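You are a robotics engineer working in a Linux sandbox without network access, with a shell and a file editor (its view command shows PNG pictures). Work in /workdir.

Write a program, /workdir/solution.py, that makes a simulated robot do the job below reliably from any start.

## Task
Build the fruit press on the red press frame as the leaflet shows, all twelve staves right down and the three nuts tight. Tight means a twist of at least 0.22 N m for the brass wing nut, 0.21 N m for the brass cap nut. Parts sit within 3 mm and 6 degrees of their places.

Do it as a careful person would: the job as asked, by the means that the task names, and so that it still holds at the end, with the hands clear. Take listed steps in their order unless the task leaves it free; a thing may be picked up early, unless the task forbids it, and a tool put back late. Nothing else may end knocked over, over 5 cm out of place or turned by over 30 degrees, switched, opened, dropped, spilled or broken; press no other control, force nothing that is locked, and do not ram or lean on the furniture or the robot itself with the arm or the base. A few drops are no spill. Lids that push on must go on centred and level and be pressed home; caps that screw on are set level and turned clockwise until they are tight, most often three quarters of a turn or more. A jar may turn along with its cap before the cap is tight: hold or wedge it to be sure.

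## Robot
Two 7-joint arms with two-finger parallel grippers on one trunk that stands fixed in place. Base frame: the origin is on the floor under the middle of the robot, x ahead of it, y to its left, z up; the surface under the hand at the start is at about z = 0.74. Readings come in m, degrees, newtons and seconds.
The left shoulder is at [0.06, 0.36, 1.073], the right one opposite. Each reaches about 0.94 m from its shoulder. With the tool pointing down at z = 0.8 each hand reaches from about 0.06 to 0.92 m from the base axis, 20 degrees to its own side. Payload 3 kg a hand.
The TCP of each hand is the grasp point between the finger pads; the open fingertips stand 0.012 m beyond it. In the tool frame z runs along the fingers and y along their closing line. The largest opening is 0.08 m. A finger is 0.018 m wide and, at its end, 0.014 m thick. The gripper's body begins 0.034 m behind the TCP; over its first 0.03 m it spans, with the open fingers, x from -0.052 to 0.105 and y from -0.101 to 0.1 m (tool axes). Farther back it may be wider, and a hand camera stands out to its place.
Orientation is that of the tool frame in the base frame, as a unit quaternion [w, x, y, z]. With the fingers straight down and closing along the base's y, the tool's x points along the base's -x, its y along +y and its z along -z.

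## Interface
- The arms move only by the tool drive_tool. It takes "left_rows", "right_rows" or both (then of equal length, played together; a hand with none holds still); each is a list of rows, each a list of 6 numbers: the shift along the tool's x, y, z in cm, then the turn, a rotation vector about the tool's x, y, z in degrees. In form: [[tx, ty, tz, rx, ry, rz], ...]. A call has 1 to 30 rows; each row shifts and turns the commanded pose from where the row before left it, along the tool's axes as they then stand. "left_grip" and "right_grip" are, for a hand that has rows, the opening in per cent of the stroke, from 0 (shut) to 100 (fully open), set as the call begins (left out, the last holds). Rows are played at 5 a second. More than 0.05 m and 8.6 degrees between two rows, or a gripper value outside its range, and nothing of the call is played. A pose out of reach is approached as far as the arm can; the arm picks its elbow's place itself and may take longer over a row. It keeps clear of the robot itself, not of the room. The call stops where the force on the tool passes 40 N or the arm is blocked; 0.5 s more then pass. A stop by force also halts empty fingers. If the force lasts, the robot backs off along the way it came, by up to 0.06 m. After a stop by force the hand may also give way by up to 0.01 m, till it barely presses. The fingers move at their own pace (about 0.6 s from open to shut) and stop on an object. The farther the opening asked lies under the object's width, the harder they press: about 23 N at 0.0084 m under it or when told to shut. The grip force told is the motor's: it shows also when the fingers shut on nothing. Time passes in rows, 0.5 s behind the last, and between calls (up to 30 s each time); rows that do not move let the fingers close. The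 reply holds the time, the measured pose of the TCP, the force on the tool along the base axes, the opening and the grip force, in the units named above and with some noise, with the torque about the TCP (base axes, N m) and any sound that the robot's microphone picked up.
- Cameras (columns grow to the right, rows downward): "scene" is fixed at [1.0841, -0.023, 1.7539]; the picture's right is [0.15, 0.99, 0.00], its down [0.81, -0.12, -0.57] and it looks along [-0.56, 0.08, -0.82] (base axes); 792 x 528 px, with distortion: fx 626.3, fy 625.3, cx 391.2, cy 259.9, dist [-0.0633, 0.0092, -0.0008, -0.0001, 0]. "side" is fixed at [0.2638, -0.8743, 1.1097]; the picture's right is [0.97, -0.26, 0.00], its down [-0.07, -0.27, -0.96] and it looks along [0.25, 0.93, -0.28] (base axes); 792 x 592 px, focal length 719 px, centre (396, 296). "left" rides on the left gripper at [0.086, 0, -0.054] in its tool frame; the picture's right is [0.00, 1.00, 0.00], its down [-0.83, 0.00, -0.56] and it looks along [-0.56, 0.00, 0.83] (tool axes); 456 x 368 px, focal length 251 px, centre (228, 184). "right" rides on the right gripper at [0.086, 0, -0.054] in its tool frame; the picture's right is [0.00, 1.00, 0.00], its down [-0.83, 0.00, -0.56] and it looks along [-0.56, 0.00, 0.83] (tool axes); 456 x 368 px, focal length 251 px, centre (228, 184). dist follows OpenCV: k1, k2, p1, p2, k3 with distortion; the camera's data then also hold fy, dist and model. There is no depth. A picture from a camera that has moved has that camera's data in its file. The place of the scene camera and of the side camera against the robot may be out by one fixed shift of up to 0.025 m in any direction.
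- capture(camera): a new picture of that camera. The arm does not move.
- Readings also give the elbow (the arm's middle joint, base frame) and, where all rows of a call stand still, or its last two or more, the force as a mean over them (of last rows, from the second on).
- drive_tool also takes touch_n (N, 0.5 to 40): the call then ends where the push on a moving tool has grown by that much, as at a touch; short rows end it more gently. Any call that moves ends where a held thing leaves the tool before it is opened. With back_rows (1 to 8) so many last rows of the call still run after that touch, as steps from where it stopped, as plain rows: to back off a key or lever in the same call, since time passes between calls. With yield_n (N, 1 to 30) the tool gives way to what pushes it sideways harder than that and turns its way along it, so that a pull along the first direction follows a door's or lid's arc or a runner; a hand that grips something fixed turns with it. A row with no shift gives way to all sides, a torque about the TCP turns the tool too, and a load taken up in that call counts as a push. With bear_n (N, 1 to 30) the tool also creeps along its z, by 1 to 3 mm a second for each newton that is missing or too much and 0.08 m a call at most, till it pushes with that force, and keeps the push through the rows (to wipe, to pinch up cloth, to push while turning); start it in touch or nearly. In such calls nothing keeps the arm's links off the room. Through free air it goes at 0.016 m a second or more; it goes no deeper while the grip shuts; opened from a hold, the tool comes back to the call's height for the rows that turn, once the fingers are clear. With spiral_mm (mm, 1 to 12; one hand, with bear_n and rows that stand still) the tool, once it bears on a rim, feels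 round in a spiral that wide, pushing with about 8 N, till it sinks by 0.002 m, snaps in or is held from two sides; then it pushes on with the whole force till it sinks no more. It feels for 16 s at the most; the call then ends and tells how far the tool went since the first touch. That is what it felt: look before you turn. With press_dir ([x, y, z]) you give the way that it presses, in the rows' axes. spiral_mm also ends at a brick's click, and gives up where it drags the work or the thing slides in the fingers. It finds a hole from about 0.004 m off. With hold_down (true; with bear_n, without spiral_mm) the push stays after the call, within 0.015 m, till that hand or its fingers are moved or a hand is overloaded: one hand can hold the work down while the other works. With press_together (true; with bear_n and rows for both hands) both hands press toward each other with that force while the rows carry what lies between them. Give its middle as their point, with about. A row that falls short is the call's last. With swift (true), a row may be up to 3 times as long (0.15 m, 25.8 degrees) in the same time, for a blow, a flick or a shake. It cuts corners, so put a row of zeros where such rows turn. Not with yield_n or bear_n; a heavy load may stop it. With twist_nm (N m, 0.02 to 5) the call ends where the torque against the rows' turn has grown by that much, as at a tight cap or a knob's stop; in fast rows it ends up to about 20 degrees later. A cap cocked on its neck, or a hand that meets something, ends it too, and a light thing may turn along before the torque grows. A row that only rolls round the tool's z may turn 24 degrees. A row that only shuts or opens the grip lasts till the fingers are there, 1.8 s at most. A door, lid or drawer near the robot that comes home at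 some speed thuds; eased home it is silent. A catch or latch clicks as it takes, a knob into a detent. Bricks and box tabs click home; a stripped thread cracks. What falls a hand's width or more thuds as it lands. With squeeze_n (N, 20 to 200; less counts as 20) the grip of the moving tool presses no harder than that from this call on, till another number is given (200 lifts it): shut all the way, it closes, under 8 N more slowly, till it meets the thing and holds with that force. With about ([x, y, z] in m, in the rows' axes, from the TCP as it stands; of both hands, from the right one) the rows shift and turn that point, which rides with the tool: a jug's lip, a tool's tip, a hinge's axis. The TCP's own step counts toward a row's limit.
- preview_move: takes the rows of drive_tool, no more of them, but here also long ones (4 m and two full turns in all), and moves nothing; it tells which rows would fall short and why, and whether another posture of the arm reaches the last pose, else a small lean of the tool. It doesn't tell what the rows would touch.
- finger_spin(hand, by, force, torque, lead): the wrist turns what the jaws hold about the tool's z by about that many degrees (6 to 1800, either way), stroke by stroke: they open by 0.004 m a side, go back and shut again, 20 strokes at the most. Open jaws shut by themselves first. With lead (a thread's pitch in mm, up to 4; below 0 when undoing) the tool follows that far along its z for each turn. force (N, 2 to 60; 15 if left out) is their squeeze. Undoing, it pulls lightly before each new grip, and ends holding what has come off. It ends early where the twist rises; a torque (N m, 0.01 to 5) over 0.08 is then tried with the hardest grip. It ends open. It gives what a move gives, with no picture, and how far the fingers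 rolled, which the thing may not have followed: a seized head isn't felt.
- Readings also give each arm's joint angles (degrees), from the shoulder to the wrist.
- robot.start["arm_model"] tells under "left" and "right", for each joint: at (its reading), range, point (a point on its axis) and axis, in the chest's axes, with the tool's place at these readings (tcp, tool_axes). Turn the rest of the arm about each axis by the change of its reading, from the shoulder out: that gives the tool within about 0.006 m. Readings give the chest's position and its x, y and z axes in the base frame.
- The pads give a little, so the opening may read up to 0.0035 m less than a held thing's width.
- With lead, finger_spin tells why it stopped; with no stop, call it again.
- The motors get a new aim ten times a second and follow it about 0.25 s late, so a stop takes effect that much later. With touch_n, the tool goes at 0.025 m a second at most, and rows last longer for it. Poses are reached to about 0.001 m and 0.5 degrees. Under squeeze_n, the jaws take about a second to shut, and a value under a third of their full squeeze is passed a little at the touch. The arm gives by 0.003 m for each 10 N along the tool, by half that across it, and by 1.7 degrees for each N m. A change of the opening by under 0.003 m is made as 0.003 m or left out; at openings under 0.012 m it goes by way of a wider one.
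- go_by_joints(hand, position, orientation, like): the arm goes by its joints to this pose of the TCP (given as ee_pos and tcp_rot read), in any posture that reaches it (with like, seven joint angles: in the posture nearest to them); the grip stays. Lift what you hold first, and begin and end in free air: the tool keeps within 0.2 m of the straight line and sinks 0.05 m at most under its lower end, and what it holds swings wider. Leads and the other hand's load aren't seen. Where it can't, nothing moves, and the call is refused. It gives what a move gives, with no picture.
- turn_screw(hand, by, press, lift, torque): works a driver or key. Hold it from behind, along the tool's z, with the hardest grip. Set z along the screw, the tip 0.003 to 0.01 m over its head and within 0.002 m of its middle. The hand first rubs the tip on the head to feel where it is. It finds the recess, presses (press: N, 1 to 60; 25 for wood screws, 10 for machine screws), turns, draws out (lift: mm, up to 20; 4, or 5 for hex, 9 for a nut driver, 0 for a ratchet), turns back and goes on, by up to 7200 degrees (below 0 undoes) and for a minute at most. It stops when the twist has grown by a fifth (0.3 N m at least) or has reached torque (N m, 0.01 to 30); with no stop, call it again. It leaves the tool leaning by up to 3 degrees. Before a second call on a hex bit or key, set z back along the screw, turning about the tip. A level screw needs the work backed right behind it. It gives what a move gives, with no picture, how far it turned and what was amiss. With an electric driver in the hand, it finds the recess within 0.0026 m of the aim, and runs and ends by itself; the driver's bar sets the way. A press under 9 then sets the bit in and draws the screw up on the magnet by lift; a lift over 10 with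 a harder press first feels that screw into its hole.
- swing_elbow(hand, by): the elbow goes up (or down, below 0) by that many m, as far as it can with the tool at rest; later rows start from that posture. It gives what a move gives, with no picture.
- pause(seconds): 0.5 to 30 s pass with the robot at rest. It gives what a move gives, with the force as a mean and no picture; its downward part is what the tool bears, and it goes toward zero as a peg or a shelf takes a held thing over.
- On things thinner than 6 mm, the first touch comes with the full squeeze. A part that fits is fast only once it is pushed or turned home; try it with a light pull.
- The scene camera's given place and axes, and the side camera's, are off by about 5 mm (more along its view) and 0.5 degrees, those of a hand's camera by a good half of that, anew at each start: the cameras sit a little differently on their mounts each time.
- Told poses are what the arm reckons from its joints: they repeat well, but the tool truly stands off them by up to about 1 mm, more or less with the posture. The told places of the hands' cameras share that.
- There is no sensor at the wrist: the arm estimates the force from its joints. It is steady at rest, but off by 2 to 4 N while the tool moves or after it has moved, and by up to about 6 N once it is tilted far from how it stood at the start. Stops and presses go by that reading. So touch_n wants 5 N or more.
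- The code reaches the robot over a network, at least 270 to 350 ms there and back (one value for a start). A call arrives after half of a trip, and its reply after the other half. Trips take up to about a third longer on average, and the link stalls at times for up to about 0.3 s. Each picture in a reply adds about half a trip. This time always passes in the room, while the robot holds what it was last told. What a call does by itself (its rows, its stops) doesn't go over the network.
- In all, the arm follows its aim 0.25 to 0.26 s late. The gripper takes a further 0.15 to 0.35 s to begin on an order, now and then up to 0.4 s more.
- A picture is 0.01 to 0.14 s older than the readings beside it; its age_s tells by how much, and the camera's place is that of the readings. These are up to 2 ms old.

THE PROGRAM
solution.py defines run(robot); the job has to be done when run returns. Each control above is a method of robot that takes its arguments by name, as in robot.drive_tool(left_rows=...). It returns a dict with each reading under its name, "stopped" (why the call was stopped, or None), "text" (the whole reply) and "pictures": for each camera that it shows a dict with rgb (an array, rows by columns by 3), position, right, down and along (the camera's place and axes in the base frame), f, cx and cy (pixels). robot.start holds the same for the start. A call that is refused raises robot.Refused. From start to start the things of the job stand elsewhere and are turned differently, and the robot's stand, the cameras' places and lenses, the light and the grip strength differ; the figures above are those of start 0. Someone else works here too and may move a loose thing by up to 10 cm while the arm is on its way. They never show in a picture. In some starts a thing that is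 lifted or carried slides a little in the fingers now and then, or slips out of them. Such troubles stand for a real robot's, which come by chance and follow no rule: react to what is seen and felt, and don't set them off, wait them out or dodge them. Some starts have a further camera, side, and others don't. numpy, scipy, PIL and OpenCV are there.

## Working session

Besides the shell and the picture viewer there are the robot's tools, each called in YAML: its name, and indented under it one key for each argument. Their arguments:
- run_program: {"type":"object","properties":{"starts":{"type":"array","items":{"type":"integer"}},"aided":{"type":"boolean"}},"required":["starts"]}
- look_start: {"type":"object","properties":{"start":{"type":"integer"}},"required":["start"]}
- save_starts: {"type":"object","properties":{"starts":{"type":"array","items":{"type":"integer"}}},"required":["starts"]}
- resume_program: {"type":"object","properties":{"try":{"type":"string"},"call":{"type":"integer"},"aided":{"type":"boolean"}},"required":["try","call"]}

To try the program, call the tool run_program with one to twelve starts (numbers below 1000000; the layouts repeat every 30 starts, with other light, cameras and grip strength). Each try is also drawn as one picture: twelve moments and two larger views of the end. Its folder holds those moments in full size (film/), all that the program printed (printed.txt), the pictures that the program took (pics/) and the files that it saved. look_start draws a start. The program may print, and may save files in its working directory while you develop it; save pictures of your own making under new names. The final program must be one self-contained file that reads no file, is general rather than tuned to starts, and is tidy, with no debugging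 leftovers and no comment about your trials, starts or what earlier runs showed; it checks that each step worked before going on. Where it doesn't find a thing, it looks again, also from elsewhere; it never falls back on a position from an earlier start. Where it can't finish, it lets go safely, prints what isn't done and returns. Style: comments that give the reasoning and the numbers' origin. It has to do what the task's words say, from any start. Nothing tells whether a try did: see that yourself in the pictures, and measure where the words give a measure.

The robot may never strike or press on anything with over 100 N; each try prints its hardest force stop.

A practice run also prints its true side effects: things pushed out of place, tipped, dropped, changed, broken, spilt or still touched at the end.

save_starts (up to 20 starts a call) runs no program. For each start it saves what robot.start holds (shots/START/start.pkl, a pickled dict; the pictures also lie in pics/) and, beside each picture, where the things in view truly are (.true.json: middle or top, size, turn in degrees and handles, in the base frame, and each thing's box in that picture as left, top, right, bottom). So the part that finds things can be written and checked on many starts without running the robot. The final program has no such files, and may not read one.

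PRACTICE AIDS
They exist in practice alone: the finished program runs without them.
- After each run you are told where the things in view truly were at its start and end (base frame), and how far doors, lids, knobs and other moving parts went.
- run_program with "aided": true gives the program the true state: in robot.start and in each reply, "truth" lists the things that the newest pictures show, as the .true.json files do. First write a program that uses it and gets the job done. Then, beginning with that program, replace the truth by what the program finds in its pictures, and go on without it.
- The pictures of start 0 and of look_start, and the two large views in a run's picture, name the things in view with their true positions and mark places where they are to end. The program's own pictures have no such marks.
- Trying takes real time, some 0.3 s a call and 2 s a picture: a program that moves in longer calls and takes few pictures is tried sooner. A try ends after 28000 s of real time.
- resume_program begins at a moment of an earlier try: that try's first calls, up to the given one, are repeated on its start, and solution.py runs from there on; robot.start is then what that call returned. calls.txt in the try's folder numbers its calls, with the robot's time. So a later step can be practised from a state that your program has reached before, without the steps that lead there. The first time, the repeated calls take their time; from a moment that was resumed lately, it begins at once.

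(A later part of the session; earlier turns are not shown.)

```bash
cd /workdir && ls runs && cat runs/022*/say.txt | grep -v "^\[.*aim" | sed -n 1,400p | awk 'NR>85' | cut -c1-150 | head -130
```

```text
003_start0
004_start2
005_start2
006_start2
007_start2
008_start0
008_start10
008_start16
008_start2
008_start25
008_start5
009_start10
009_start2
010_start2
011_start2
012_start10
013_start10
014_start10
015_start10
016_start10
017_start10
018_start10
019_start10
020_start0
020_start100
020_start101
020_start102
020_start103
020_start2
021_start100
022_start100
[518 1266s] turn 2157 T -0.20 F [-0.4 -1.2 -0.1] 0.0161 None
[519 1268s] turn 2168 T -0.20 F [-1.3 -0.7 1.8] 0.0161 None
[520 1269s] turn 2177 T -0.14 F [0.9 0. 1.1] 0.0161 None
[521 1271s] turn 2187 T -0.20 F [ 0.4 -1.4 2. ] 0.0159 None
[522 1272s] turn 2197 T -0.10 F [ 0.6 -0.3 0.1] 0.0153 None
[523 1274s] turn 2207 T -0.13 F [0.6 0.8 2.3] 0.0153 None
[524 1276s] turn 2217 T 0.13 F [-0.4 0. 2.1] 0.0153 None
[525 1277s] turn 2227 T 0.16 F [3.1 0.7 1.2] 0.0161 None
[526 1278s] turn 2237 T 0.27 F [3.3 0.4 1.2] 0.0161 None
[527 1280s] turn 2246 T 0.62 F [ 1.4 -1.7 0.3] 0.0164 None
[530 1284s] inspect wing nut [ -0.2 0.7 0.1 -0. -0.1 125.4] e0.79 c0.48
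[530 1284s] pick handle right 1.05/1.10 rough False slant False lean 0 yaw 130 -> 45
[533 1295s] spot handle [0.68] [ 0.1 -2.7 -0.2 -0. 0.1 0.4]
[536 1302s] grasp [-0.1 -0.3 -0.1] gap 0.039 [0.8 0.9 0.8] 24.5
[539 1310s] hold handle [ 0.7 -0.1 -0.9 -0.5 0.2 -0.3] match 0.76 0.76 gap 0.039
[541 1316s] lowered [-0.1 0.6 0.1 0.5 -0. -0.3] [0. 0.5 2.5] tool changed by as much as was as
[544 1321s] inspect handle [ 0. 0.6 -0.5 -0.1 0.1 -0.6] e0.84 c0.65
[544 1321s] pick cap nut right 0.40/0.41 rough False slant False lean 0 yaw 17 -> 72
[546 1327s] spot cap nut [0.81] [ 0.2 0.3 0.5 -0. -0. -0.6]
[549 1334s] grasp [-0. 0.7 0. ] gap 0.027 [ 0.8 -0.2 1.9] 23.6
[554 1346s] hold cap nut [ 1.1 -0.2 -0.9 -0.8 -1.4 0.3] match 0.93 0.93 gap 0.027
[556 1352s] lowered [ 0.3 -0.2 0. -0.3 0. -0.1] [ 1.5 -1.3 1.3] tool changed by as much as was as
[558 1360s] started cap nut turned 235 z 6.69 risen 0.00 [ 1.4 -0.2 4.1] tool changed by as much as was as
[562 1366s] inspect cap nut [-0.4 -0.4 -0.2 0. -0. 18.6] e0.76 c0.84
[566 1376s] turn 291 T -0.06 F [-0.3 -1.6 3.7] 0.0268 None
[571 1389s] turn 578 T -0.14 F [-3.8 -0.6 0.2] 0.0268 None
[576 1403s] turn 867 T -0.13 F [-3.7 -0.1 0.5] 0.0268 None
[581 1418s] turn 1155 T -0.17 F [0.8 0.1 1.5] 0.0268 None
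[586 1433s] turn 1443 T -0.28 F [-4.5 0.4 1.1] 0.0268 None
[591 1446s] turn 1731 T -0.12 F [-2.6 1.1 0.8] 0.0268 None
[596 1461s] turn 1998 T -0.24 F [-0.6 -0.3 2.1] 0.0268 None
[597 1463s] turn 2008 T -0.20 F [ 0.8 0.7 -0.4] 0.0268 None
[598 1464s] turn 2018 T -0.22 F [ 2.1 -0.4 -2.4] 0.0268 None
[603 1476s] turn 2027 T -0.12 F [ 1.2 -2.6 0.8] 0.0268 None
[604 1478s] turn 2038 T -0.22 F [0.1 0.7 1. ] 0.0268 None
[605 1479s] turn 2047 T -0.19 F [-0.5 -0.3 1.4] 0.0268 None
[606 1481s] turn 2058 T -0.12 F [-0.7 0.3 1.2] 0.0268 None
[607 1482s] turn 2068 T -0.14 F [2. 0.5 3. ] 0.0268 None
[608 1484s] turn 2078 T -0.20 F [ 0.4 -1.5 1.2] 0.0268 None
[609 1485s] turn 2087 T -0.26 F [-0.2 -1. 2.1] 0.0268 None
[610 1486s] turn 2098 T 0.01 F [-0.5 -3.2 0.9] 0.0268 None
[611 1488s] turn 2108 T -0.19 F [-1.3 -1.7 1.4] 0.0268 None
[612 1490s] turn 2118 T -0.17 F [-3.5 -1.6 1.5] 0.0268 None
[613 1491s] turn 2127 T -0.13 F [-1.7 -2.4 0.1] 0.0268 None
[614 1492s] turn 2137 T -0.12 F [-1.4 -1.7 1.6] 0.0268 None
[615 1494s] turn 2148 T -0.19 F [ 0.1 -3.1 1.6] 0.0268 None
[616 1495s] turn 2157 T -0.14 F [-1.4 -3.2 2.6] 0.0268 None
[617 1497s] turn 2167 T -0.08 F [-0.2 -1.2 -0.1] 0.0268 None
[618 1498s] turn 2177 T -0.02 F [-0.8 -0.9 1.6] 0.0268 None
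[619 1500s] turn 2187 T -0.08 F [1.8 0. 0.6] 0.0268 None
[620 1501s] turn 2197 T 0.01 F [ 2.7 -0.2 -0.6] 0.0268 None
[621 1503s] turn 2207 T -0.09 F [ 1. 1.3 -0.5] 0.0268 None
[622 1504s] turn 2217 T 0.03 F [1.2 0. 0.7] 0.0268 None
[623 1506s] turn 2227 T -0.10 F [-0.9 0.7 1.7] 0.0268 None
[624 1507s] turn 2237 T 0.01 F [2.7 1.3 3.7] 0.0268 None
[625 1509s] turn 2247 T 0.04 F [-0.5 -4.1 5.2] 0.0268 None
[626 1510s] turn 2257 T 0.02 F [ 1.5 -0.4 2.4] 0.0268 None
[627 1512s] turn 2267 T 0.11 F [-2.1 0.3 2.1] 0.0268 None
[628 1513s] turn 2277 T -0.06 F [ 2.9 -1.7 1.2] 0.0268 None
[629 1515s] turn 2287 T 0.09 F [-1.2 -3. 0.8] 0.0268 None
[630 1516s] turn 2297 T -0.16 F [0.4 1.7 2.9] 0.0268 None
[631 1518s] turn 2307 T 0.03 F [0.1 0.6 1.2] 0.0268 None
[636 1529s] turn 2317 T -0.14 F [ 0.8 -0.6 0.1] 0.0268 None
[637 1530s] turn 2327 T 0.04 F [ 2.9 -1.8 0.9] 0.0268 None
[638 1532s] turn 2337 T -0.17 F [-1.3 -1.2 1.6] 0.0268 None
[639 1534s] turn 2347 T -0.12 F [-2.1 -0.3 1.2] 0.0268 None
[640 1535s] turn 2357 T -0.09 F [3.2 0.8 2.6] 0.0268 None
[641 1537s] turn 2367 T -0.05 F [0.5 0.6 1.3] 0.0268 None
[642 1539s] turn 2377 T 0.10 F [0.1 0.6 1.1] 0.0268 None
[643 1540s] turn 2387 T 0.07 F [ 1. -0.3 1.6] 0.0268 None
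[644 1542s] turn 2397 T 0.09 F [ 2.7 -2. 2.6] 0.0268 None
[645 1543s] turn 2407 T -0.07 F [-2.2 -2.3 2.7] 0.0268 None
[646 1544s] turn 2417 T -0.05 F [-0.8 -0.1 3.4] 0.0268 None
[647 1546s] turn 2427 T -0.11 F [-3.6 -1. 1.9] 0.0268 None
[648 1548s] turn 2437 T -0.01 F [0. 0.3 4.3] 0.0268 None
[649 1549s] turn 2447 T -0.07 F [ 0.5 -1.9 -0.5] 0.0268 None
[650 1551s] turn 2457 T 0.05 F [-0.5 1. 3.7] 0.0268 None
[651 1553s] turn 2467 T -0.04 F [ 0. -1.7 2.7] 0.0268 None
[652 1554s] turn 2477 T 0.05 F [-0.2 0.3 3.6] 0.0268 None
[653 1556s] turn 2487 T 0.07 F [ 2. -1.6 1. ] 0.0268 None
[654 1557s] turn 2497 T -0.24 F [ 0.9 -0.8 1.8] 0.0268 None
[655 1559s] turn 2507 T 0.03 F [ 0.2 -0.7 3. ] 0.0268 None
[656 1561s] turn 2517 T -0.08 F [0.2 0.5 0.7] 0.0268 None
[657 1562s] turn 2527 T 0.08 F [-0.6 -0.1 3.3] 0.0268 None
[658 1564s] turn 2537 T 0.00 F [ 0.5 -0.5 1.8] 0.0268 None
[659 1566s] turn 2547 T 0.00 F [ 1.4 -0.4 0.4] 0.0268 None
[660 1567s] turn 2557 T 0.01 F [ 1.5 -1.3 4.4] 0.0268 None
[661 1569s] turn 2567 T -0.03 F [-1.4 -1.9 4. ] 0.0268 None
[662 1570s] turn 2577 T 0.15 F [1.6 0.9 3.8] 0.0268 None
[663 1572s] turn 2587 T -0.09 F [-0.1 -0.7 3.8] 0.0268 None
[668 1583s] turn 2597 T -0.17 F [-0.9 0.3 1. ] 0.0268 None
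[669 1585s] turn 2606 T -0.22 F [ 0.6 -0.9 -0.6] 0.0268 None
[670 1586s] turn 2617 T -0.08 F [ 2.4 -1.2 1.1] 0.0268 None
[671 1588s] turn 2627 T -0.02 F [ 0.5 -0.9 1.5] 0.0268 None
[672 1589s] turn 2636 T -0.08 F [-1.4 -0.6 0.7] 0.0268 None
[673 1591s] turn 2646 T 0.13 F [ 2. -0.1 3. ] 0.0268 None
[674 1592s] turn 2656 T -0.01 F [-0.4 0.5 1.5] 0.0268 None
[675 1594s] turn 2666 T 0.07 F [-0.3 -1.2 2.3] 0.0268 None
[676 1595s] turn 2676 T -0.15 F [ 0.7 -0.3 3.6] 0.0268 None
[677 1597s] turn 2687 T -0.03 F [ 0.7 -2.8 -0.1] 0.0268 None
[678 1598s] turn 2696 T 0.19 F [ 1.2 -0.1 1.4] 0.0268 None
[679 1600s] turn 2707 T 0.16 F [-1.3 -2.9 0.4] 0.0268 None
[680 1601s] turn 2717 T -0.21 F [-0.3 -0.6 4.6] 0.0268 None
[681 1603s] turn 2726 T 0.01 F [-1. -2.7 2.9] 0.0268 None
[681 1603s] TROUBLE the cap nut does not get tight
[703 1645s] inspect cap nut [-0.5 0.1 0.1 -0. -0. 23.2] e0.74 c0.65
[706 1652s] TROUBLE the cap nut does not get tight
[728 1693s] inspect cap nut [-0.6 0.1 0. 0. -0. 23.8] e0.71 c0.67
[731 1701s] TROUBLE the cap nut does not get tight
[753 1742s] inspect cap nut [-0.5 0.4 0.2 -0. -0. 23.2] e0.70 c0.68
[756 1750s] TROUBLE the cap nut does not get tight
[778 1790s] inspect cap nut [-0.5 0.3 0.1 -0. -0. 23.4] e0.68 c0.67
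[781 1798s] TROUBLE the cap nut does not get tight
```

```bash
cd /workdir && cat runs/019*/say.txt | cut -c1-170 | tail -50; cat runs/018*/say.txt | cut -c1-250 | tail -20
```

```text
[254 652s] done handle
[254 652s] pick cap nut right price 0.44 yaw 8 -> 90
[256 658s] look_again cap nut moved [-0.38 -1.23  0.06  0.   -0.02  6.45] e0.71 c0.83
[256 658s] pick cap nut right price 0.44 yaw 15 -> 90
[258 661s] look_again cap nut moved [-0.18  0.13  0.2   0.   -0.03  1.1 ] e0.68 c0.84
[261 668s] grasp [-0.42 -0.49  0.54 -0.22 -0.11 -0.07] gap 0.0267 [-0.2  0.1  1.3]
[263 674s] hold cap nut [ 0.71 -0.35 -1.05  0.6  -1.86 -0.79] sd [0.19 0.06 0.12 0.21 0.17 1.09] match 0.86 n 77 gap 0.0267
[266 679s] lowered [-0.41 -0.34  9.45 -0.06  0.02  0.02] [-0.5 -0.5  2.2] stopped in row 4 (right hand): the force
[268 686s] turn 7.16 [-0.01 -0.26 26.55] q7 107.6 F [-0.7  0.7  3.2] T 0.34 gap 0.0267 39.2 None
[272 699s] turn 6.16 [-0.41  0.34 27.65] q7 106.8 F [-0.2 -0.7 -0.1] T 0.13 gap 0.0267 38.8 None
[276 713s] turn 5.17 [-0.01  0.14 25.95] q7 106.8 F [-0.8  1.3  0.6] T 0.1 gap 0.0267 39.0 None
[280 728s] turn 4.17 [-0.02 -0.25 25.05] q7 107.1 F [-1.4  1.  -1.7] T -0.03 gap 0.0267 39.1 None
[284 742s] turn 3.18 [-0.22 -0.45 24.75] q7 107.1 F [-0.4 -0.5  0.9] T 0.11 gap 0.0267 39.3 None
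[288 756s] turn 2.18 [-0.03  0.15 23.05] q7 106.9 F [ 1.5 -1.1 -2.4] T 0.14 gap 0.0267 38.9 None
[292 770s] turn 1.18 [-0.43 -0.35 22.45] q7 106.6 F [-1.1  0.3  1.5] T 0.14 gap 0.0267 38.7 None
[296 784s] turn 0.19 [ 0.46 -0.25 20.84] q7 106.9 F [-1.1  0.2  0.6] T 0.3 gap 0.0267 39.4 None
[300 796s] step 0.10 [ 0.27 -0.15 21.54] q7 -154.9 F [-1.5 -3.2  1.3] T 0.2 gap 0.0267 39.3 None
[301 798s] step 0.02 [ 0.47 -0.25 21.84] q7 -130.4 F [-0.1 -0.2  2.5] T 0.61 gap 0.0267 39.7 None
[302 799s] step 0.00 [ 0.57  0.05 21.84] q7 -126.3 F [-0.5 -1.4  3.2] T 0.67 gap 0.0267 38.5 None
[303 801s] step -0.01 [ 0.57 -0.15 21.74] q7 -122.2 F [-2.5  0.9  2.7] T 0.33 gap 0.0267 38.9 None
[304 803s] step -0.03 [ 0.67 -0.05 21.74] q7 -118.3 F [-1.1  0.9  2.3] T 0.45 gap 0.0267 38.8 None
[305 805s] step -0.04 [ 0.77  0.15 21.74] q7 -114.4 F [-0.7  0.2  2.8] T 0.44 gap 0.0267 39.0 None
[306 807s] step -0.05 [ 0.67 -0.05 21.74] q7 -110.6 F [-1.7  0.5  3.2] T 0.69 gap 0.0267 39.0 None
[308 809s] step -0.07 [ 0.77  0.05 21.74] q7 -106.5 F [-0.8 -0.6  2.3] T 0.48 gap 0.0267 39.6 None
[309 811s] step -0.08 [ 0.97 -0.25 21.74] q7 -102.4 F [-1.9  0.2  0.2] T 0.32 gap 0.0267 39.4 None
[310 813s] step -0.09 [ 0.47 -0.35 21.74] q7 -98.6 F [0.5 0.3 2.4] T 0.33 gap 0.0267 38.9 None
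[311 815s] step -0.11 [ 0.57 -0.25 21.84] q7 -94.4 F [0.5 2.6 2.6] T 0.26 gap 0.0267 39.0 None
[312 817s] step -0.12 [ 0.77 -0.15 21.84] q7 -90.9 F [0.3 0.9 1.8] T 0.53 gap 0.0267 39.1 None
[313 818s] step -0.14 [ 0.87 -0.05 21.84] q7 -86.6 F [-0.8  0.9  3. ] T 0.59 gap 0.0267 39.5 None
[315 821s] step -0.15 [ 0.77 -0.25 21.74] q7 -82.3 F [-0.5 -0.8  2.1] T 0.51 gap 0.0267 39.1 None
[316 823s] step -0.16 [ 0.37 -0.55 21.74] q7 -78.6 F [-1.3 -0.6  3.5] T 0.33 gap 0.0267 39.0 None
[317 825s] step -0.18 [ 0.17 -0.55 21.84] q7 -74.7 F [-1.2 -0.8  3.4] T 0.47 gap 0.0267 39.2 None
[318 826s] step -0.19 [ 0.17 -0.55 21.84] q7 -70.8 F [-1.3  0.3  2.7] T 0.31 gap 0.0267 39.0 None
[319 828s] step -0.20 [ 0.27 -0.55 21.84] q7 -66.9 F [-0.9  1.5  2.2] T 0.41 gap 0.0267 39.2 None
[320 830s] step -0.22 [ 0.87 -0.35 21.84] q7 -62.6 F [-1.  -0.4  1.7] T 0.51 gap 0.0267 39.0 None
[322 832s] step -0.23 [ 0.97 -0.35 21.74] q7 -58.6 F [-2.6  0.6  1.4] T 0.44 gap 0.0267 39.3 None
[323 834s] step -0.25 [ 0.67 -0.45 21.74] q7 -54.8 F [-0.3 -1.3  3.3] T 0.36 gap 0.0267 39.0 None
[324 836s] step -0.26 [ 0.57 -0.45 21.84] q7 -51.0 F [-0.1 -1.7  2.4] T 0.51 gap 0.0267 39.1 None
[325 838s] step -0.27 [ 0.47 -0.45 21.74] q7 -46.9 F [-0.8  0.7  3.6] T 0.48 gap 0.0267 39.1 None
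[326 840s] step -0.29 [ 0.17 -0.45 21.74] q7 -42.9 F [-0.3  0.8  3.7] T 0.5 gap 0.0267 38.6 None
[327 842s] step -0.30 [-0.33 -0.25 21.65] q7 -38.8 F [-1.   0.   0.1] T 0.66 gap 0.0267 39.1 None
[329 844s] step -0.31 [-0.43 -0.45 21.75] q7 -35.1 F [-1.9 -3.7  2.8] T 0.57 gap 0.0267 39.0 None
[330 846s] step -0.33 [-0.43 -0.25 21.75] q7 -31.4 F [-1.4 -2.1  3.5] T 0.59 gap 0.0267 38.8 None
[331 848s] step -0.34 [ 0.27 -0.35 22.04] q7 -27.1 F [ 0.2 -1.2  2.6] T 0.54 gap 0.0267 38.8 None
[332 850s] step -0.36 [ 0.47 -0.25 22.04] q7 -22.9 F [0.  1.9 1.4] T 0.49 gap 0.0267 38.7 None
[333 852s] step -0.37 [ 0.37 -0.35 21.94] q7 -19.1 F [ 0.4 -1.6  2.8] T 0.44 gap 0.0267 39.1 None
[334 853s] step -0.38 [ 0.17 -0.25 22.04] q7 -15.0 F [-0.3 -1.3  2.6] T 0.5 gap 0.0267 38.9 None
[336 856s] step -0.40 [-0.03 -0.05 22.05] q7 -11.3 F [ 1.6 -1.3  2.5] T 0.66 gap 0.0267 39.1 None
[337 858s] open [ 0.16 -0.05 20.75] q7 -10.2 F [ 0.9 -1.2 -0.3] T 0.12 gap 0.0396 0.2 None
[339 860s] done cap
[254 652s] look_again handle moved [ 0.86  1.14 -0.65 -0.09  0.08  0.01] e0.67 c0.67
[254 652s] handle [ 0.6   1.31  1.29 -0.12  0.1   0.07] q7 -5.3 F [ 0.2 -0.2 -1.9] T 0.13 gap 0.0558 None
[254 652s] done handle
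[254 652s] pick cap nut right price 0.44 yaw 8 -> 90
[256 659s] look_again cap nut moved [-0.25 -1.16 -0.01 -0.01 -0.01  6.92] e0.73 c0.83
[256 659s] pick cap nut right price 0.43 yaw 15 -> 90
[258 661s] look_again cap nut moved [-0.37  0.05  0.28 -0.03 -0.02 -0.21] e0.74 c0.83
[261 668s] grasp [-0.44 -0.15  0.65 -0.05  0.02 -0.31] gap 0.0267 [-1.1 -0.6  2.3]
[263 675s] hold cap nut [ 0.73 -0.11 -0.8   0.4  -1.71 -0.77] sd [0.19 0.07 0.12 0.24 0.19 1.15] match 0.77 n 76 gap 0.0267
[266 679s] lowered [-0.58 -0.62  9.51 -0.01  0.05  0.09] [ 0.7 -0.1 -0.3] stopped in row 4 (right hand): the force
[268 686s] first [  -0.02   -0.19    8.89   -4.23    1.18 -148.5 ] q7 99.5 F [-1.4 -1.2  4.4] T 0.27 gap 0.0267 None
[269 748s] spin [   1.22    2.13    7.78   -3.8     0.74 -148.87] q7 100.5 F [ 0.  -1.   0.4] T 0.25 gap 0.042 None
[270 748s] ['time: 747.7', 'fingers rolled: 900.0', 'strokes: 6'] ['stopped', 'text', 'time', 'chest position', 'chest axes', 'fingers rolled', 'strokes', 'pictures']
[271 813s] spin [   0.24    2.96    6.19   -3.53    0.87 -139.59] q7 91.0 F [-1.5  0.8 -0.6] T 0.18 gap 0.042 None
[272 813s] ['time: 812.7', 'fingers rolled: 890.0', 'strokes: 6'] ['stopped', 'text', 'time', 'chest position', 'chest axes', 'fingers rolled', 'strokes', 'pictures']
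[273 850s] spin [ -2.72   2.4    6.31  -0.07  -0.27 -17.82] q7 -30.5 F [-2.2 -0.4  0.3] T 0.19 gap 0.0414 at the wrist rose to the torque asked for
[274 850s] ['time: 849.5', 'fingers rolled: 235.0', 'strokes: 4', 'stopped: the twist at the wrist rose to the torque asked for'] ['stopped', 'text', 'time', 'chest position', 'chest axes', 'fingers rolled', 'strokes', 'pictures']
[275 880s] spin [ 2.71 -4.58  7.98  1.5  -0.6  25.46] q7 -73.1 F [0.3 0.1 0.4] T 0.05 gap 0.0414 at the wrist rose to the torque asked for
[276 880s] ['time: 879.5', 'fingers rolled: 134.0', 'strokes: 4', 'stopped: the twist at the wrist rose to the torque asked for'] ['stopped', 'text', 'time', 'chest position', 'chest axes', 'fingers rolled', 'strokes', 'pictures']
[278 882s] done cap
```

```bash
cd /workdir && sed -n 1,349p src/c_vision.py
```

```text
# --------------------------------------------------------------------------
# Seeing. Colour tells roughly where a part is; the edges of its model, fitted
# to those of the picture, then give its pose to a fraction of a pixel.
# --------------------------------------------------------------------------

def ramp(value, start, full):
    return np.clip((value - start) / (full - start), 0.0, 1.0)


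class View:
    """A picture of a hand's camera, with the tool's pose at that moment."""

    def __init__(self, picture, arm):
        self.arm, self.tool, self.gap = arm, arm.pose.copy(), arm.gap
        self.fingers = finger_shape(round(arm.gap, 4))
        self.image = cv2.GaussianBlur(picture["rgb"].astype(np.float32), (0, 0), 0.6)
        # Pixel centres lie half a pixel off the corner-based cx and cy.
        self.lens = np.array([[picture["f"], 0, picture["cx"] - 0.5],
                              [0, picture["f"], picture["cy"] - 0.5], [0, 0, 1]])

    @property
    def camera(self):
        return self.tool @ self.arm.mount

    def pixels(self, points):
        """Where points of the camera's frame fall in the picture."""
        return points[..., :2] / np.maximum(points[..., 2:], 0.005) * self.lens[0, 0] + self.lens[:2, 2]

    def shows(self, points):
        rows, columns = self.image.shape[:2]
        spots = self.pixels(points)
        return (points[:, 2] > 0.02) & (spots > 4).all(axis=1) & (spots < (columns - 5, rows - 5)).all(axis=1)

    def blockers(self, things):
        """The fingers and the things, as shapes with poses in the camera's frame."""
        return [(self.fingers, inv(self.arm.mount))] + [
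            (thing.shape, inv(self.camera) @ thing.pose) for thing in things]

    def open_to(self, points, blockers):
        """Which points of the camera's frame the picture shows unhidden."""
        seen = self.shows(points)
        for shape, pose in blockers:
            if seen.any():
                local = inv(pose)
                seen[seen] = ~shape.hides(apply(local, points[seen]), place_of(local))
        return seen

    def share(self, thing, others):
        """The share of a thing that is in the picture and that nothing else hides."""
        points = apply(inv(self.camera) @ thing.pose, shape_skin(thing.shape))
        return self.open_to(points, self.blockers(others)).mean()

    def edges(self, shape, pose, blockers):
        """The visible edge points of a shape at a pose in the camera's frame,
        with their edges' directions."""
        points, tangents = shape.edges_from(place_of(inv(pose)))
        seen = self.open_to(apply(pose, points), [(shape, pose), *blockers])
        return points[seen], tangents[seen]

    def across(self, points, tangents):
        """Pixels of edge points of the camera's frame, and the normals there."""
        spots = self.pixels(points)
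        along = self.pixels(points + tangents * 1e-4) - spots
        along /= np.linalg.norm(along, axis=-1, keepdims=True) + 1e-12
        return spots, along[..., ::-1] * (1, -1)

    def search(self, spots, normals, reach):
        """Along each normal: the offset of the best step in colour, and its size."""
        offsets = np.arange(-reach - 1, reach + 1.01, 0.5)
        line = spots[:, None] + offsets[:, None] * normals[:, None]
        along = (normals[:, ::-1] * (1, -1))[:, None]
        profile = sum(cv2.remap(self.image, (line + k * along).astype(np.float32), None,
                                cv2.INTER_CUBIC, borderMode=cv2.BORDER_REPLICATE)
                      for k in (-1, 0, 1)) / 3
        slope = np.linalg.norm(profile[:, 2:] - profile[:, :-2], axis=2)
        before, here, after = slope[:, :-2], slope[:, 1:-1], slope[:, 2:]
        peak = (here >= before) & (here > after) & (here > 3.0)
        offset = offsets[2:-2] + peak * 0.25 * (before - after) / np.minimum(before - 2 * here + after, -1e-6)
        merit = peak * np.sqrt(here) * np.exp(-0.5 * (offset / (0.6 * reach)) ** 2)
        best = np.arange(len(spots)), merit.argmax(axis=1)
        return offset[best], here[best] * peak[best]

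    def grain(self):
        """The direction of the colour steps at each pixel, as a doubled angle so
        that dark-to-light and light-to-dark agree. Steps under 5 levels fade."""
        right, down = (cv2.Sobel(self.image, cv2.CV_32F, *order) / 8 for order in ((1, 0), (0, 1)))
        xx, yy, xy = (product.sum(axis=2) for product in (right * right, down * down, right * down))
        return cv2.GaussianBlur(np.dstack([xx - yy, 2 * xy]) / (xx + yy + 25.0)[..., None], (0, 0), 0.8)

    def scan(self, shape, pose, offsets, blockers):
        """How well a shape's edges agree with the picture's when it is moved by
        each of the offsets, all in the camera's frame: a sum, and of how many."""
        points, tangents = self.edges(shape, pose, blockers)
        if len(points) == 0:
            return np.zeros(len(offsets)), 0
        keep = slice(None, None, len(points) // 160 + 1)
        points, tangents = apply(pose, points[keep]), tangents[keep] @ pose[:3, :3].T
        nx, ny = self.across(points, tangents)[1].T
        found = cv2.remap(self.grain, self.pixels(points + offsets[:, None]).astype(np.float32), None,
                          cv2.INTER_LINEAR)
        return found[..., 0] @ (nx * nx - ny * ny) + found[..., 1] @ (2 * nx * ny), len(points)

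    def cover(self, blockers, margin=3):
        """A mask of the pixels that these shapes take up."""
        mask = np.zeros(self.image.shape[:2], np.uint8)
        for shape, pose in blockers:
            for _, _, corners in shape.solids:
                corners = apply(pose, corners)
                if corners[:, 2].max() > 0.02:
                    spots = np.round(self.pixels(corners)).astype(np.int32)
                    cv2.fillConvexPoly(mask, cv2.convexHull(spots), 1)
        return cv2.dilate(mask, np.ones((margin, margin), np.uint8)) > 0

    def tints(self):
        """How much each pixel looks like each material, from 0 to 1. Exposure and
        cast differ, so the colours are taken against the grey table's: as log
        ratios the paint is 0.7 redder, brass 0.7 and beech 0.3 yellower, steel
        0.5 lighter and the black parts 0.6 or more darker."""
        logs = np.log(self.image + 6.0)
        logs = np.dstack([logs.mean(axis=2), logs[..., 0] - logs[..., 1], logs[..., 1] - logs[..., 2]])
        plain = (np.abs(logs[..., 1:]) < 0.2).all(axis=2) & ~self.cover(self.blockers([]))
        light, red, yellow = np.moveaxis(logs - np.median(logs[plain | ~plain.any()], axis=0), 2, 0)
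        paint, brass = ramp(red, 0.35, 0.55), ramp(yellow, 0.42, 0.58)
        grey = (1 - ramp(red, 0.12, 0.25)) * (1 - ramp(yellow, 0.14, 0.26))
        return {"red": paint, "brass": brass * (1 - paint) * ramp(red, 0.0, 0.08),
                "wood": ramp(yellow, 0.12, 0.22) * (1 - brass) * (1 - paint),
                "black": ramp(-light, 0.15, 0.5) * grey, "white": ramp(light, 0.1, 0.35) * grey}

    def overlap(self, thing, others):
        """How well the pixels of a thing's colour, on it and round it, make up its outline."""
        own = self.cover(self.blockers([thing])[1:], 1)
        around = cv2.dilate(own.astype(np.uint8), np.ones((9, 9), np.uint8)) > 0
        around &= ~self.cover(self.blockers(others))
        tint = self.tints[LOOKS[thing.kind].colour]
        return np.array([(tint * own)[around].sum(), np.maximum(tint, own)[around].sum()])

    def from_above(self, image, corner, step, size):
        """An image of this view, resampled over a level grid of the base frame."""
        pose = inv(self.camera)
        plane = self.lens @ np.column_stack([pose[:3, 0] * step, pose[:3, 1] * step, apply(pose, corner)])
        return cv2.warpPerspective(image, plane, size, flags=cv2.WARP_INVERSE_MAP | cv2.INTER_LINEAR)


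class Fit:
    """Fits models' edges to pictures.

    sights: (view, shape, pose_of, blockers) each, where pose_of(x) is the
    shape's pose in the camera's frame. spreads: how far each number of x (mm or
    degrees) may be expected off 0. reaches: the search's width in each round."""

    def __init__(self, sights, spreads, reaches=(5, 3, 2, 1.5)):
        self.x = np.zeros(len(spreads))
        prior = np.diag(1.0 / np.asarray(spreads, float) ** 2)
        self.doubt, self.match, self.count = np.asarray(spreads, float), 0.0, 0
        for reach in reaches:
            parts = [self.measure(*sight, reach) for sight in sights]
            parts = [part for part in parts if part is not None]
            if not parts:
                return
            miss, slopes, trust = (np.concatenate(column) for column in zip(*parts))
            step = np.zeros(len(self.x))
            for _ in range(8):
                # Cauchy weights; an edge point is good to about half a pixel.
                weight = 4 * trust / (1 + ((miss - slopes @ step) / (0.25 * reach)) ** 2)
                normal = (slopes.T * weight) @ slopes + prior
                step = np.linalg.solve(normal, (slopes.T * weight) @ miss - prior @ self.x)
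            self.x = self.x + step
        self.doubt = np.sqrt(np.diag(np.linalg.inv(normal)))
        self.match = float(np.mean(trust / (1 + ((miss - slopes @ step) / 0.7) ** 4)))
        self.count = len(miss)

    def measure(self, view, shape, pose_of, blockers, reach):
        pose = pose_of(self.x)
        points, tangents = view.edges(shape, pose, blockers)
        if len(points) == 0:
            return None
        points = apply(pose, points)
        spots, normals = view.across(points, tangents @ pose[:3, :3].T)
        miss, size = view.search(spots, normals, reach)
        # How each point's pixel goes along its normal as the point moves.
        pull = np.column_stack([normals, -np.sum(normals * points[:, :2], axis=1) / points[:, 2]])
        pull *= view.lens[0, 0] / points[:, 2:]
        back = inv(pose)
        changes = np.array([pose_of(self.x + 1e-3 * basis) @ back - np.eye(4) for basis in np.eye(len(self.x))])
        lever = pull[:, :, None] * np.column_stack([points, np.ones(len(points))])[:, None]
        slopes = lever.reshape(-1, 12) @ changes[:, :3].reshape(-1, 12).T / 1e-3
        return miss, slopes, np.minimum(size / 12.0, 1.0)


def lattice(*reaches, step):
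    """Offsets out to the given reach along each axis."""
    axes = [np.arange(-round(reach / step), round(reach / step) + 1) * step for reach in reaches]
    return np.stack(np.meshgrid(*axes, indexing="ij"), axis=-1).reshape(-1, len(axes))


def calibrate_on_pads(view):
    """Finds where a camera sits on its hand from the open fingers' pads."""
    pads, pose = pad_shape(view.gap), inv(NOMINAL_MOUNT)
    offsets = lattice(7 * MM, 7 * MM, 15 * MM, step=0.6 * MM)
    rough = NOMINAL_MOUNT @ shift(*-offsets[view.scan(pads, pose, offsets, [])[0].argmax()])
    fit = Fit([(view, pads, lambda x: inv(rough @ at_mm(*x)), [])], [2.0] * 3, (3, 2, 1.5))
    view.arm.mount = rough @ at_mm(*fit.x)
    return fit.match


def ring(radius, z, count=12, start=0.0):
    return np.column_stack([polygon(radius, count, start), np.full(count, z)])


def spread_out(xs, ys, z):
    return np.array([(x, y, z) for x in xs for y in ys], float)


@dataclasses.dataclass
class Looks:
    """How to spot a kind of part: points (mm) that have its colour and points
    just outside it, the steps of the search, and the ways it may rest. Each
    rest is a pose on the table and the turn after which it looks the same."""
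    colour: str
    inside: np.ndarray
    outside: np.ndarray
    step: float
    yaws: range
    rests: tuple
    yaw_step: float = 4.0


UPRIGHT = np.eye(4)
# On its side a wing nut rests on its hub, and can roll 17 degrees onto either wing.
WING_NUT_LYING = at_mm(y=12.0, z=HUB_RADIUS) @ turn(X * 90)
STAVE_LYING = at_mm(x=-STAVE_LENGTH / 2, z=5.0) @ turn(Y * 90)
CROSS = np.vstack([ring(radius, 10, 4) for radius in (10, 25, 38, 50)])
LOOKS = {
    "frame": Looks("red", np.vstack([ring(50, 45, 6), ring(98, 55)]), ring(116, 55, 12, 15), 5, range(1),
                   ((UPRIGHT, 360),), 2.0),
    "leaflet": Looks("white", np.vstack([spread_out([0.58 * z], range(-195, 196, 65), z) for z in (15, 70)]),
                     np.vstack([spread_out([-15], range(-195, 196, 65), 0),
                                *(spread_out([0.58 * z], both(235), z) for z in (10, 40, 70))]),
                     8, range(-20, 21, 4), ((UPRIGHT, 360),), 1.0),
    "cage": Looks("black", np.vstack([ring(66, 82), ring(66, 8)]),
                  np.vstack([ring(95, 88), ring(90, 0), ring(20, 44, 4)]), 6, range(1), ((UPRIGHT, 180),), 2.5),
    "head": Looks("red", spread_out(range(-132, 133, 24), both(7), BAR_TOP),
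                  np.vstack([spread_out((-120, -60, 60, 120), both(27), BAR_TOP),
                             spread_out(both(152), (-7, 0, 7), BAR_TOP)]), 5, range(0, 180, 4), ((UPRIGHT, 180),), 1.0),
    "stave": Looks("wood", spread_out(range(-52, 53, 13), both(7), 10),
                   np.vstack([spread_out((-45, 0, 45), both(24), 5), spread_out(both(70), both(7), 5)]),
                   4, range(0, 180, 8), ((STAVE_LYING, 180),), 2.0),
    "collar": Looks("white", ring(8, 8), np.vstack([ring(18, 4, 8), ring(0, 8, 3)]), 2, range(1), ((UPRIGHT, 1),)),
    "wing nut": Looks("brass", np.vstack([ring(6, 12, 6), ring(12, 12, 8)]), ring(30, 8, 8), 3, range(1),
                      (*((WING_NUT_LYING @ turn(Z * roll), 360) for roll in (0, -17, 17)), (UPRIGHT, 180)), 10.0),
    "handle": Looks("black", CROSS, np.vstack([ring(radius, 6, 4, 45) for radius in (35, 50)] + [ring(72, 6, 4)]),
                    3, range(0, 90, 7), ((UPRIGHT, 90),), 2.0),
    "cap nut": Looks("brass", np.vstack([ring(4, 22, 4), ring(10, 20, 8)]), ring(24, 12, 8), 3, range(1),
                     ((UPRIGHT, 36),), 9.0),
}


def spot_by_colour(kind, views, others, middle, reach, count):
    """The likeliest places of a part within reach of middle, as upright poses."""
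    looks = LOOKS[kind]
    step = looks.step * MM
    corner, cells = middle - (reach, reach, 0), int(2 * reach / step) + 1
    rim = int(np.hypot(*looks.outside[:, :2].T).max() / looks.step) + 2
    tints = [(view.tints[looks.colour] * ~view.cover(view.blockers(others))).astype(np.float32) for view in views]

    @functools.cache
    def level(z):
        return sum(view.from_above(tint, corner + (-rim * step, -rim * step, z), step, (cells + 2 * rim,) * 2)
                   for view, tint in zip(views, tints))

    def share(points):
        starts = np.round(points[:, :2] / step).astype(int) + rim
        return sum(level(z)[y:y + cells, x:x + cells] for (x, y), z in zip(starts, points[:, 2])) / len(points)

    scores = np.array([share(apply(turn(Z * yaw), looks.inside * MM)) - share(apply(turn(Z * yaw), looks.outside * MM))
                       for yaw in looks.yaws])
    best = scores.max(axis=0)
    peaks = np.argwhere((best == ndimage.maximum_filter(best, 9)) & (best > 0.15))
    peaks = sorted(peaks, key=lambda cell: -best[tuple(cell)])[:count]
    return [flat(*(corner + (column * step, line * step, 0)), looks.yaws[scores[:, line, column].argmax()])
            for line, column in peaks]


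def refine(thing, views, others, spreads=(5, 5, 0.3, 0.1, 0.1, 6), reaches=(3, 2, 1.5)):
    """Fits a thing's pose to pictures; the spreads are along and about the base's axes."""
    start, middle = thing.pose, shift(*thing.middle)

    def pose_of(x):
        return middle @ nudge(x) @ inv(middle) @ start

    fit = Fit([(view, thing.shape, lambda x, back=inv(view.camera): back @ pose_of(x), view.blockers(others))
               for view in views], spreads, reaches)
    return pose_of(fit.x), fit


def match_edges(kind, views, others, poses, reach, keep=3):
    """Tries poses, each shifted level by up to reach, and fits the best few. Gives
    the best as a Thing, rated from 0 to 1 by its edges and by its colour."""
    nearest = min(norm(place_of(view.camera) - place_of(poses[0])) for view in views)
    level = lattice(reach, reach, 0, step=max(nearest / views[0].lens[0, 0], reach / 12))
    blockers = [view.blockers(others) for view in views]
    tried = []
    for pose in poses:
        scans = [view.scan(SHAPES[kind], inv(view.camera) @ pose, level @ view.camera[:3, :3], hide)
                 for view, hide in zip(views, blockers)]
        score = sum(total for total, _ in scans) / (sum(count for _, count in scans) + 10)
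        tried.append((score.max(), shift(*level[score.argmax()]) @ pose))
    found = []
    scores = [-1.0] + [score for score, _ in tried] + [-1.0]
    peaks = [item for item, before, after in zip(tried, scores, scores[2:]) if item[0] >= max(before, after)]
    for _, pose in sorted(peaks, key=lambda item: -item[0])[:keep]:
        thing = Thing(kind, pose)
        thing.pose, fit = refine(thing, views, others)
        shared, joined = sum(view.overlap(thing, others) for view in views)
        thing.edges, thing.colour = fit.match * fit.count / (fit.count + 10), shared / (joined + 1)
        thing.rating = (thing.edges + thing.colour) / 2
        if kind == "wing nut" and not thing.upright:    # the grips allow for its roll
            thing.pose = thing.pose @ turn(Z * -np.degrees(np.arctan2(*thing.pose[2, :2])))
        found.append(thing)
    return max(found, key=lambda thing: thing.rating)


def best_views(thing, views, others):
    return sorted(views, key=lambda view: -view.share(thing, others) / norm(place_of(view.camera) - thing.middle))[:3]


def recognise(thing, views, others, reach=0.01):
    """A thing as the pictures show it, within reach and 8 degrees of its pose."""
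    middle = shift(*thing.middle)
    poses = [middle @ turn(Z * yaw) @ inv(middle) @ thing.pose
             for yaw in ((0,) if thing.kind == "collar" else (-8, -4, 0, 4, 8))]
    return match_edges(thing.kind, best_views(thing, views, others), others, poses, reach, 2)


def find(kind, views, others, middle, reach, count=3):
    """Candidates for a part lying on the table round middle, the best first."""
    looks, found = LOOKS[kind], []
    for spot in spot_by_colour(kind, views, others, middle, reach, count):
        showing = best_views(Thing(kind, spot), views, others)
        poses = []
        for rest, period in looks.rests:
            span = period if len(looks.yaws) == 1 else 2 * looks.yaws.step
            poses += [spot @ turn(Z * yaw) @ rest for yaw in np.arange(-span / 2, span / 2, looks.yaw_step)]
        found.append(match_edges(kind, showing, others, poses, (looks.step + 5) * MM, 6 if kind == "cage" else 3))
    return sorted(found, key=lambda thing: -thing.rating)
```

```bash
cd /workdir && sed -n 1,219p src/a_geometry.py; grep -n "step\|open" runs/017*/say.txt | tail -30 | cut -c1-160
```

```text
import contextlib
import dataclasses
import functools
import itertools

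import cv2
import numpy as np
from scipy import ndimage, optimize
from scipy.spatial.transform import Rotation

MM = 0.001
X, Y, Z = np.eye(3)


# --------------------------------------------------------------------------
# Poses are 4 x 4 matrices; lengths are in metres and angles in degrees.
# --------------------------------------------------------------------------

def shift(x=0.0, y=0.0, z=0.0):
    pose = np.eye(4)
    pose[:3, 3] = x, y, z
    return pose


def turn(rotvec):
    pose = np.eye(4)
    pose[:3, :3] = cv2.Rodrigues(np.radians(np.asarray(rotvec, float)))[0]
    return pose


def flat(x, y, z, yaw=0.0):
    """An upright pose."""
    return shift(x, y, z) @ turn(Z * yaw)


def from_axes(x_axis, y_axis, z_axis, origin):
    u, _, v = np.linalg.svd(np.column_stack([x_axis, y_axis, z_axis]))
    pose = shift(*origin)
    pose[:3, :3] = u @ v
    return pose


def nudge(six):
    """A small pose from three shifts in mm and three turns in degrees."""
    return shift(*(np.asarray(six[:3]) * MM)) @ turn(six[3:6])


def inv(pose):
    out = np.eye(4)
    out[:3, :3] = pose[:3, :3].T
    out[:3, 3] = -out[:3, :3] @ pose[:3, 3]
    return out


def apply(pose, points):
    return np.asarray(points, float) @ pose[:3, :3].T + pose[:3, 3]


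def place_of(pose):
    return pose[:3, 3].copy()


def rotvec_of(pose):
    return Rotation.from_matrix(pose[:3, :3]).as_rotvec(degrees=True)


def yaw_of(pose):
    return float(np.degrees(np.arctan2(pose[1, 0], pose[0, 0])))


def tilt_of(pose):
    return float(np.degrees(np.arccos(np.clip(pose[2, 2], -1, 1))))


def wrap(angle, period=360.0):
    return (angle + period / 2) % period - period / 2


def norm(vector):
    return float(np.linalg.norm(vector))


def unit(vector):
    return np.asarray(vector, float) / norm(vector)


def polygon(radius, corners, start=0.0):
    angles = np.radians(start + np.arange(corners) * 360.0 / corners)
    return radius * np.column_stack([np.cos(angles), np.sin(angles)])


def crosses(normals, offsets, starts, points, eye):
    """Whether the line from each point to the eye runs through one of the convex
    solids, whose planes n.p <= d begin in the lists at starts."""
    rate = (normals @ (eye - points).T).astype(np.float32)
    rate[rate == 0] = 1e-12
    share = (offsets[:, None] - normals @ points.T).astype(np.float32) / rate
    enter = np.maximum.reduceat(share * (rate < 0), starts)
    leave = np.minimum.reduceat(np.where(rate > 0, share, np.float32(1)), starts)
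    return (np.minimum(leave, 1) > np.maximum(enter, 0)).any(axis=0)


class Shape:
    """A part's model, built in mm: the edges that a picture shows of it, and
    the convex solids that hide edges behind them."""

    def __init__(self, step):
        self.step = step
        self.points = np.zeros((0, 3))
        self.tangents = np.zeros((0, 3))
        self.rods = []
        self.solids = []

    def _add(self, points, tangents, at):
        self.points = np.vstack([self.points, apply(at, points * MM)])
        self.tangents = np.vstack([self.tangents, tangents @ at[:3, :3].T])

    def line(self, a, b, at=np.eye(4)):
        a, b = np.asarray(a, float), np.asarray(b, float)
        count = max(1, int(norm(b - a) / self.step + 0.37))
        share = (np.arange(count)[:, None] + 0.5) / count
        self._add(a + share * (b - a), np.tile(unit(b - a), (count, 1)), at)

    def loop(self, outline, z, at=np.eye(4)):
        for a, b in zip(outline, np.roll(outline, -1, axis=0)):
            self.line([*a, z], [*b, z], at)

    def circle(self, radius, z, at=np.eye(4)):
        ring = polygon(1.0, max(12, int(6.3 * radius / self.step + 0.37)), 5.0)
        zero = np.zeros((len(ring), 1))
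        self._add(np.hstack([ring * radius, zero + z]),
                  np.hstack([-ring[:, 1:], ring[:, :1], zero]), at)

    def solid(self, outline, low, high, at=np.eye(4)):
        """A prism over a convex, anticlockwise outline, as planes n.p <= d."""
        outline = np.asarray(outline, float)
        sides = np.roll(outline, -1, axis=0) - outline
        normals = np.column_stack([sides[:, 1], -sides[:, 0], 0 * sides[:, 0]])
        normals /= np.linalg.norm(normals, axis=1, keepdims=True)
        offsets = np.r_[np.sum(normals[:, :2] * outline, axis=1), high, -low] * MM
        normals = np.vstack([normals, Z, -Z]) @ at[:3, :3].T
        corners = np.vstack([np.column_stack([outline, np.full(len(outline), z)])
                             for z in (low, high)])
        self.solids.append((normals, offsets + normals @ at[:3, 3], apply(at, corners * MM)))

    def prism(self, outline, low, high, at=np.eye(4), edges="top side foot"):
        self.solid(outline, low, high, at)
        if "top" in edges:
            self.loop(outline, high, at)
        if "foot" in edges:
            self.loop(outline, low, at)
        if "side" in edges:
            for corner in outline:
                self.line([*corner, low], [*corner, high], at)

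    def box(self, x, y, z, at=np.eye(4), edges="top side foot"):
        self.prism(rectangle(x, y), *z, at, edges)

    def rod(self, radius, low, high, at=np.eye(4), edges="top side foot"):
        """A cylinder; its outline depends on where it is seen from."""
        self.solid(polygon(radius * 0.985, 16), low, high, at)
        if "top" in edges:
            self.circle(radius, high, at)
        if "foot" in edges:
            self.circle(radius, low, at)
        if "side" in edges:
            count = max(2, int((high - low) / self.step + 0.37))
            heights = low + (np.arange(count) + 0.5) / count * (high - low)
            self.rods.append((at, radius * MM, heights * MM))

    def edges_from(self, eye):
        """Points and directions of all edges, seen from eye (in the part's frame)."""
        points, tangents = [self.points], [self.tangents]
        for at, radius, heights in self.rods:
            ex, ey, _ = apply(inv(at), eye)
            spread = np.arccos(min(1.0, radius / max(np.hypot(ex, ey), 1e-9)))
            for angle in np.arctan2(ey, ex) + np.array([spread, -spread]):
                foot = radius * np.array([np.cos(angle), np.sin(angle), 0.0])
                points.append(apply(at, foot + heights[:, None] * Z))
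                tangents.append(np.tile(at[:3, 2], (len(heights), 1)))
        return np.vstack(points), np.vstack(tangents)

    def hides(self, points, eye):
        """Which points have one of the solids between them and the eye. The solids
        count as 0.15 mm smaller, so that none hides its own edges."""
        hidden = np.zeros(len(points), bool)
        if self.solids:
            low, high = self.bounds()
            near = crosses(np.vstack([np.eye(3), -np.eye(3)]), np.r_[high, -low], [0], points, eye)
            normals, offsets, starts = self.planes()
            if near.any():
                hidden[near] = crosses(normals, offsets - 0.15 * MM, starts, points[near], eye)
        return hidden

    @functools.cache
    def corners(self):
        return np.vstack([corners for _, _, corners in self.solids])

    @functools.cache
    def bounds(self):
        return self.corners().min(axis=0), self.corners().max(axis=0)

    @functools.cache
    def planes(self):
        """All solids' planes in one list, and where each solid's begin in it."""
        normals, offsets, _ = zip(*self.solids)
        return np.vstack(normals), np.concatenate(offsets), np.cumsum([0, *map(len, offsets)])[:-1]


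def rectangle(x, y):
    return np.array([(x[0], y[0]), (x[1], y[0]), (x[1], y[1]), (x[0], y[1])], float)


def both(half):
    return -half, half


def at_mm(x=0.0, y=0.0, z=0.0):
    return shift(x * MM, y * MM, z * MM)
34:[310 801s] step 0.44 [-0.5   1.22  1.23] q7 -9.9 F [-0.9  0.5 -0.3] T 0.05 gap 0.0162 None
35:[311 802s] step 0.39 [-0.27  1.39  1.23] q7 4.8 F [-1.2  1.1  1.1] T 0.09 gap 0.0162 None
36:[312 804s] step 0.34 [0.03 1.51 1.13] q7 19.8 F [-0.1  0.2  1.8] T 0.16 gap 0.0162 None
37:[313 806s] step 0.29 [0.29 1.57 1.13] q7 34.7 F [-1.8  0.5  0. ] T 0.24 gap 0.0162 None
38:[314 809s] step 0.23 [0.61 1.5  1.03] q7 49.9 F [-0.3  1.2 -0.3] T 0.18 gap 0.0162 None
39:[315 811s] step 0.18 [0.83 1.4  1.03] q7 64.8 F [-0.7 -0.1 -2.4] T 0.2 gap 0.0162 None
40:[316 812s] step 0.13 [1.08 1.23 0.93] q7 80.1 F [-0.4  0.3 -3.9] T 0.11 gap 0.0162 None
41:[317 814s] step 0.08 [1.26 1.   0.93] q7 95.2 F [-0.6  0.6 -1.5] T 0.25 gap 0.0162 None
42:[318 816s] step 0.03 [1.14 0.82 0.53] q7 109.9 F [ 0.1  0.1 -1.6] T -0.02 gap 0.0162 None
44:[323 828s] step -0.02 [-1.44  0.49  0.62] q7 -55.5 F [ 3.4  0.5 -0.9] T 0.23 gap 0.0159 None
45:[324 829s] step -0.08 [-1.01  0.74  0.63] q7 -40.3 F [ 3.9 -0.4  0.7] T 0.0 gap 0.0153 None
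46:[325 831s] step -0.13 [-1.13  1.29  0.63] q7 -25.9 F [ 3.7 -2.   1.4] T 0.23 gap 0.015 None
47:[326 833s] step -0.18 [-0.66  1.35  0.63] q7 -11.0 F [ 3.1 -1.9 -1.2] T 0.43 gap 0.0156 None
49:[328 836s] step -0.19 [-0.59  1.37  0.63] q7 -7.3 F [ 2.  -1.2  0.9] T 0.38 gap 0.0156 None
51:[330 838s] step -0.21 [-0.45  1.36  0.63] q7 -3.5 F [ 2.2 -0.4  2.4] T 0.54 gap 0.0159 None
53:[332 840s] step -0.22 [-0.38  1.4   0.63] q7 0.7 F [ 3.8 -0.9  0.6] T 0.75 gap 0.0159 None
55:[334 843s] step -0.23 [-0.33  1.41  0.63] q7 4.4 F [ 3.2 -0.1  1. ] T 0.77 gap 0.0159 None
57:[336 845s] step -0.25 [-0.24  1.47  0.63] q7 8.3 F [ 5.1  0.8 -0.1] T 0.77 gap 0.0162 None
59:[338 848s] step -0.26 [-0.17  1.48  0.63] q7 12.1 F [ 3.3 -2.1 -0.2] T 0.75 gap 0.0162 None
61:[340 850s] step -0.27 [-0.1   1.54  0.63] q7 16.2 F [ 1.4 -2.7  3.3] T 0.9 gap 0.0165 None
63:[342 852s] step -0.29 [-0.03  1.53  0.63] q7 19.9 F [ 1.8 -2.4  2.1] T 1.09 gap 0.0165 None
65:[344 855s] step -0.30 [0.02 1.49 0.63] q7 23.4 F [ 2.8 -2.1  2. ] T 1.2 gap 0.0165 None
67:[346 857s] step -0.31 [0.23 1.46 0.63] q7 27.8 F [ 4.3 -4.1 -0.6] T 1.09 gap 0.0168 None
69:[348 860s] step -0.33 [0.27 1.47 0.63] q7 31.3 F [ 5.8 -1.9 -0.9] T 1.31 gap 0.0171 None
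71:[350 862s] step -0.34 [0.35 1.32 0.63] q7 35.0 F [ 6.4 -0.9 -1.4] T 1.31 gap 0.0174 None
73:[352 865s] step -0.35 [0.55 1.27 0.63] q7 39.0 F [ 5.7 -3.6 -1.6] T 1.44 gap 0.0177 None
75:[354 867s] step -0.37 [0.63 1.29 0.64] q7 43.0 F [ 6.6 -4.4 -0.5] T 1.46 gap 0.0183 None
77:[356 869s] step -0.38 [0.68 1.15 0.64] q7 46.9 F [ 3.9 -2.5 -0.1] T 1.66 gap 0.0189 None
79:[358 872s] step -0.39 [0.69 1.16 0.64] q7 50.9 F [ 5.  -1.7 -0.5] T 1.61 gap 0.0195 None
81:[360 875s] open [0.77 0.93 0.64] q7 51.3 F [ 2.6 -0.9 -0.2] T 0.11 gap 0.06 None
```

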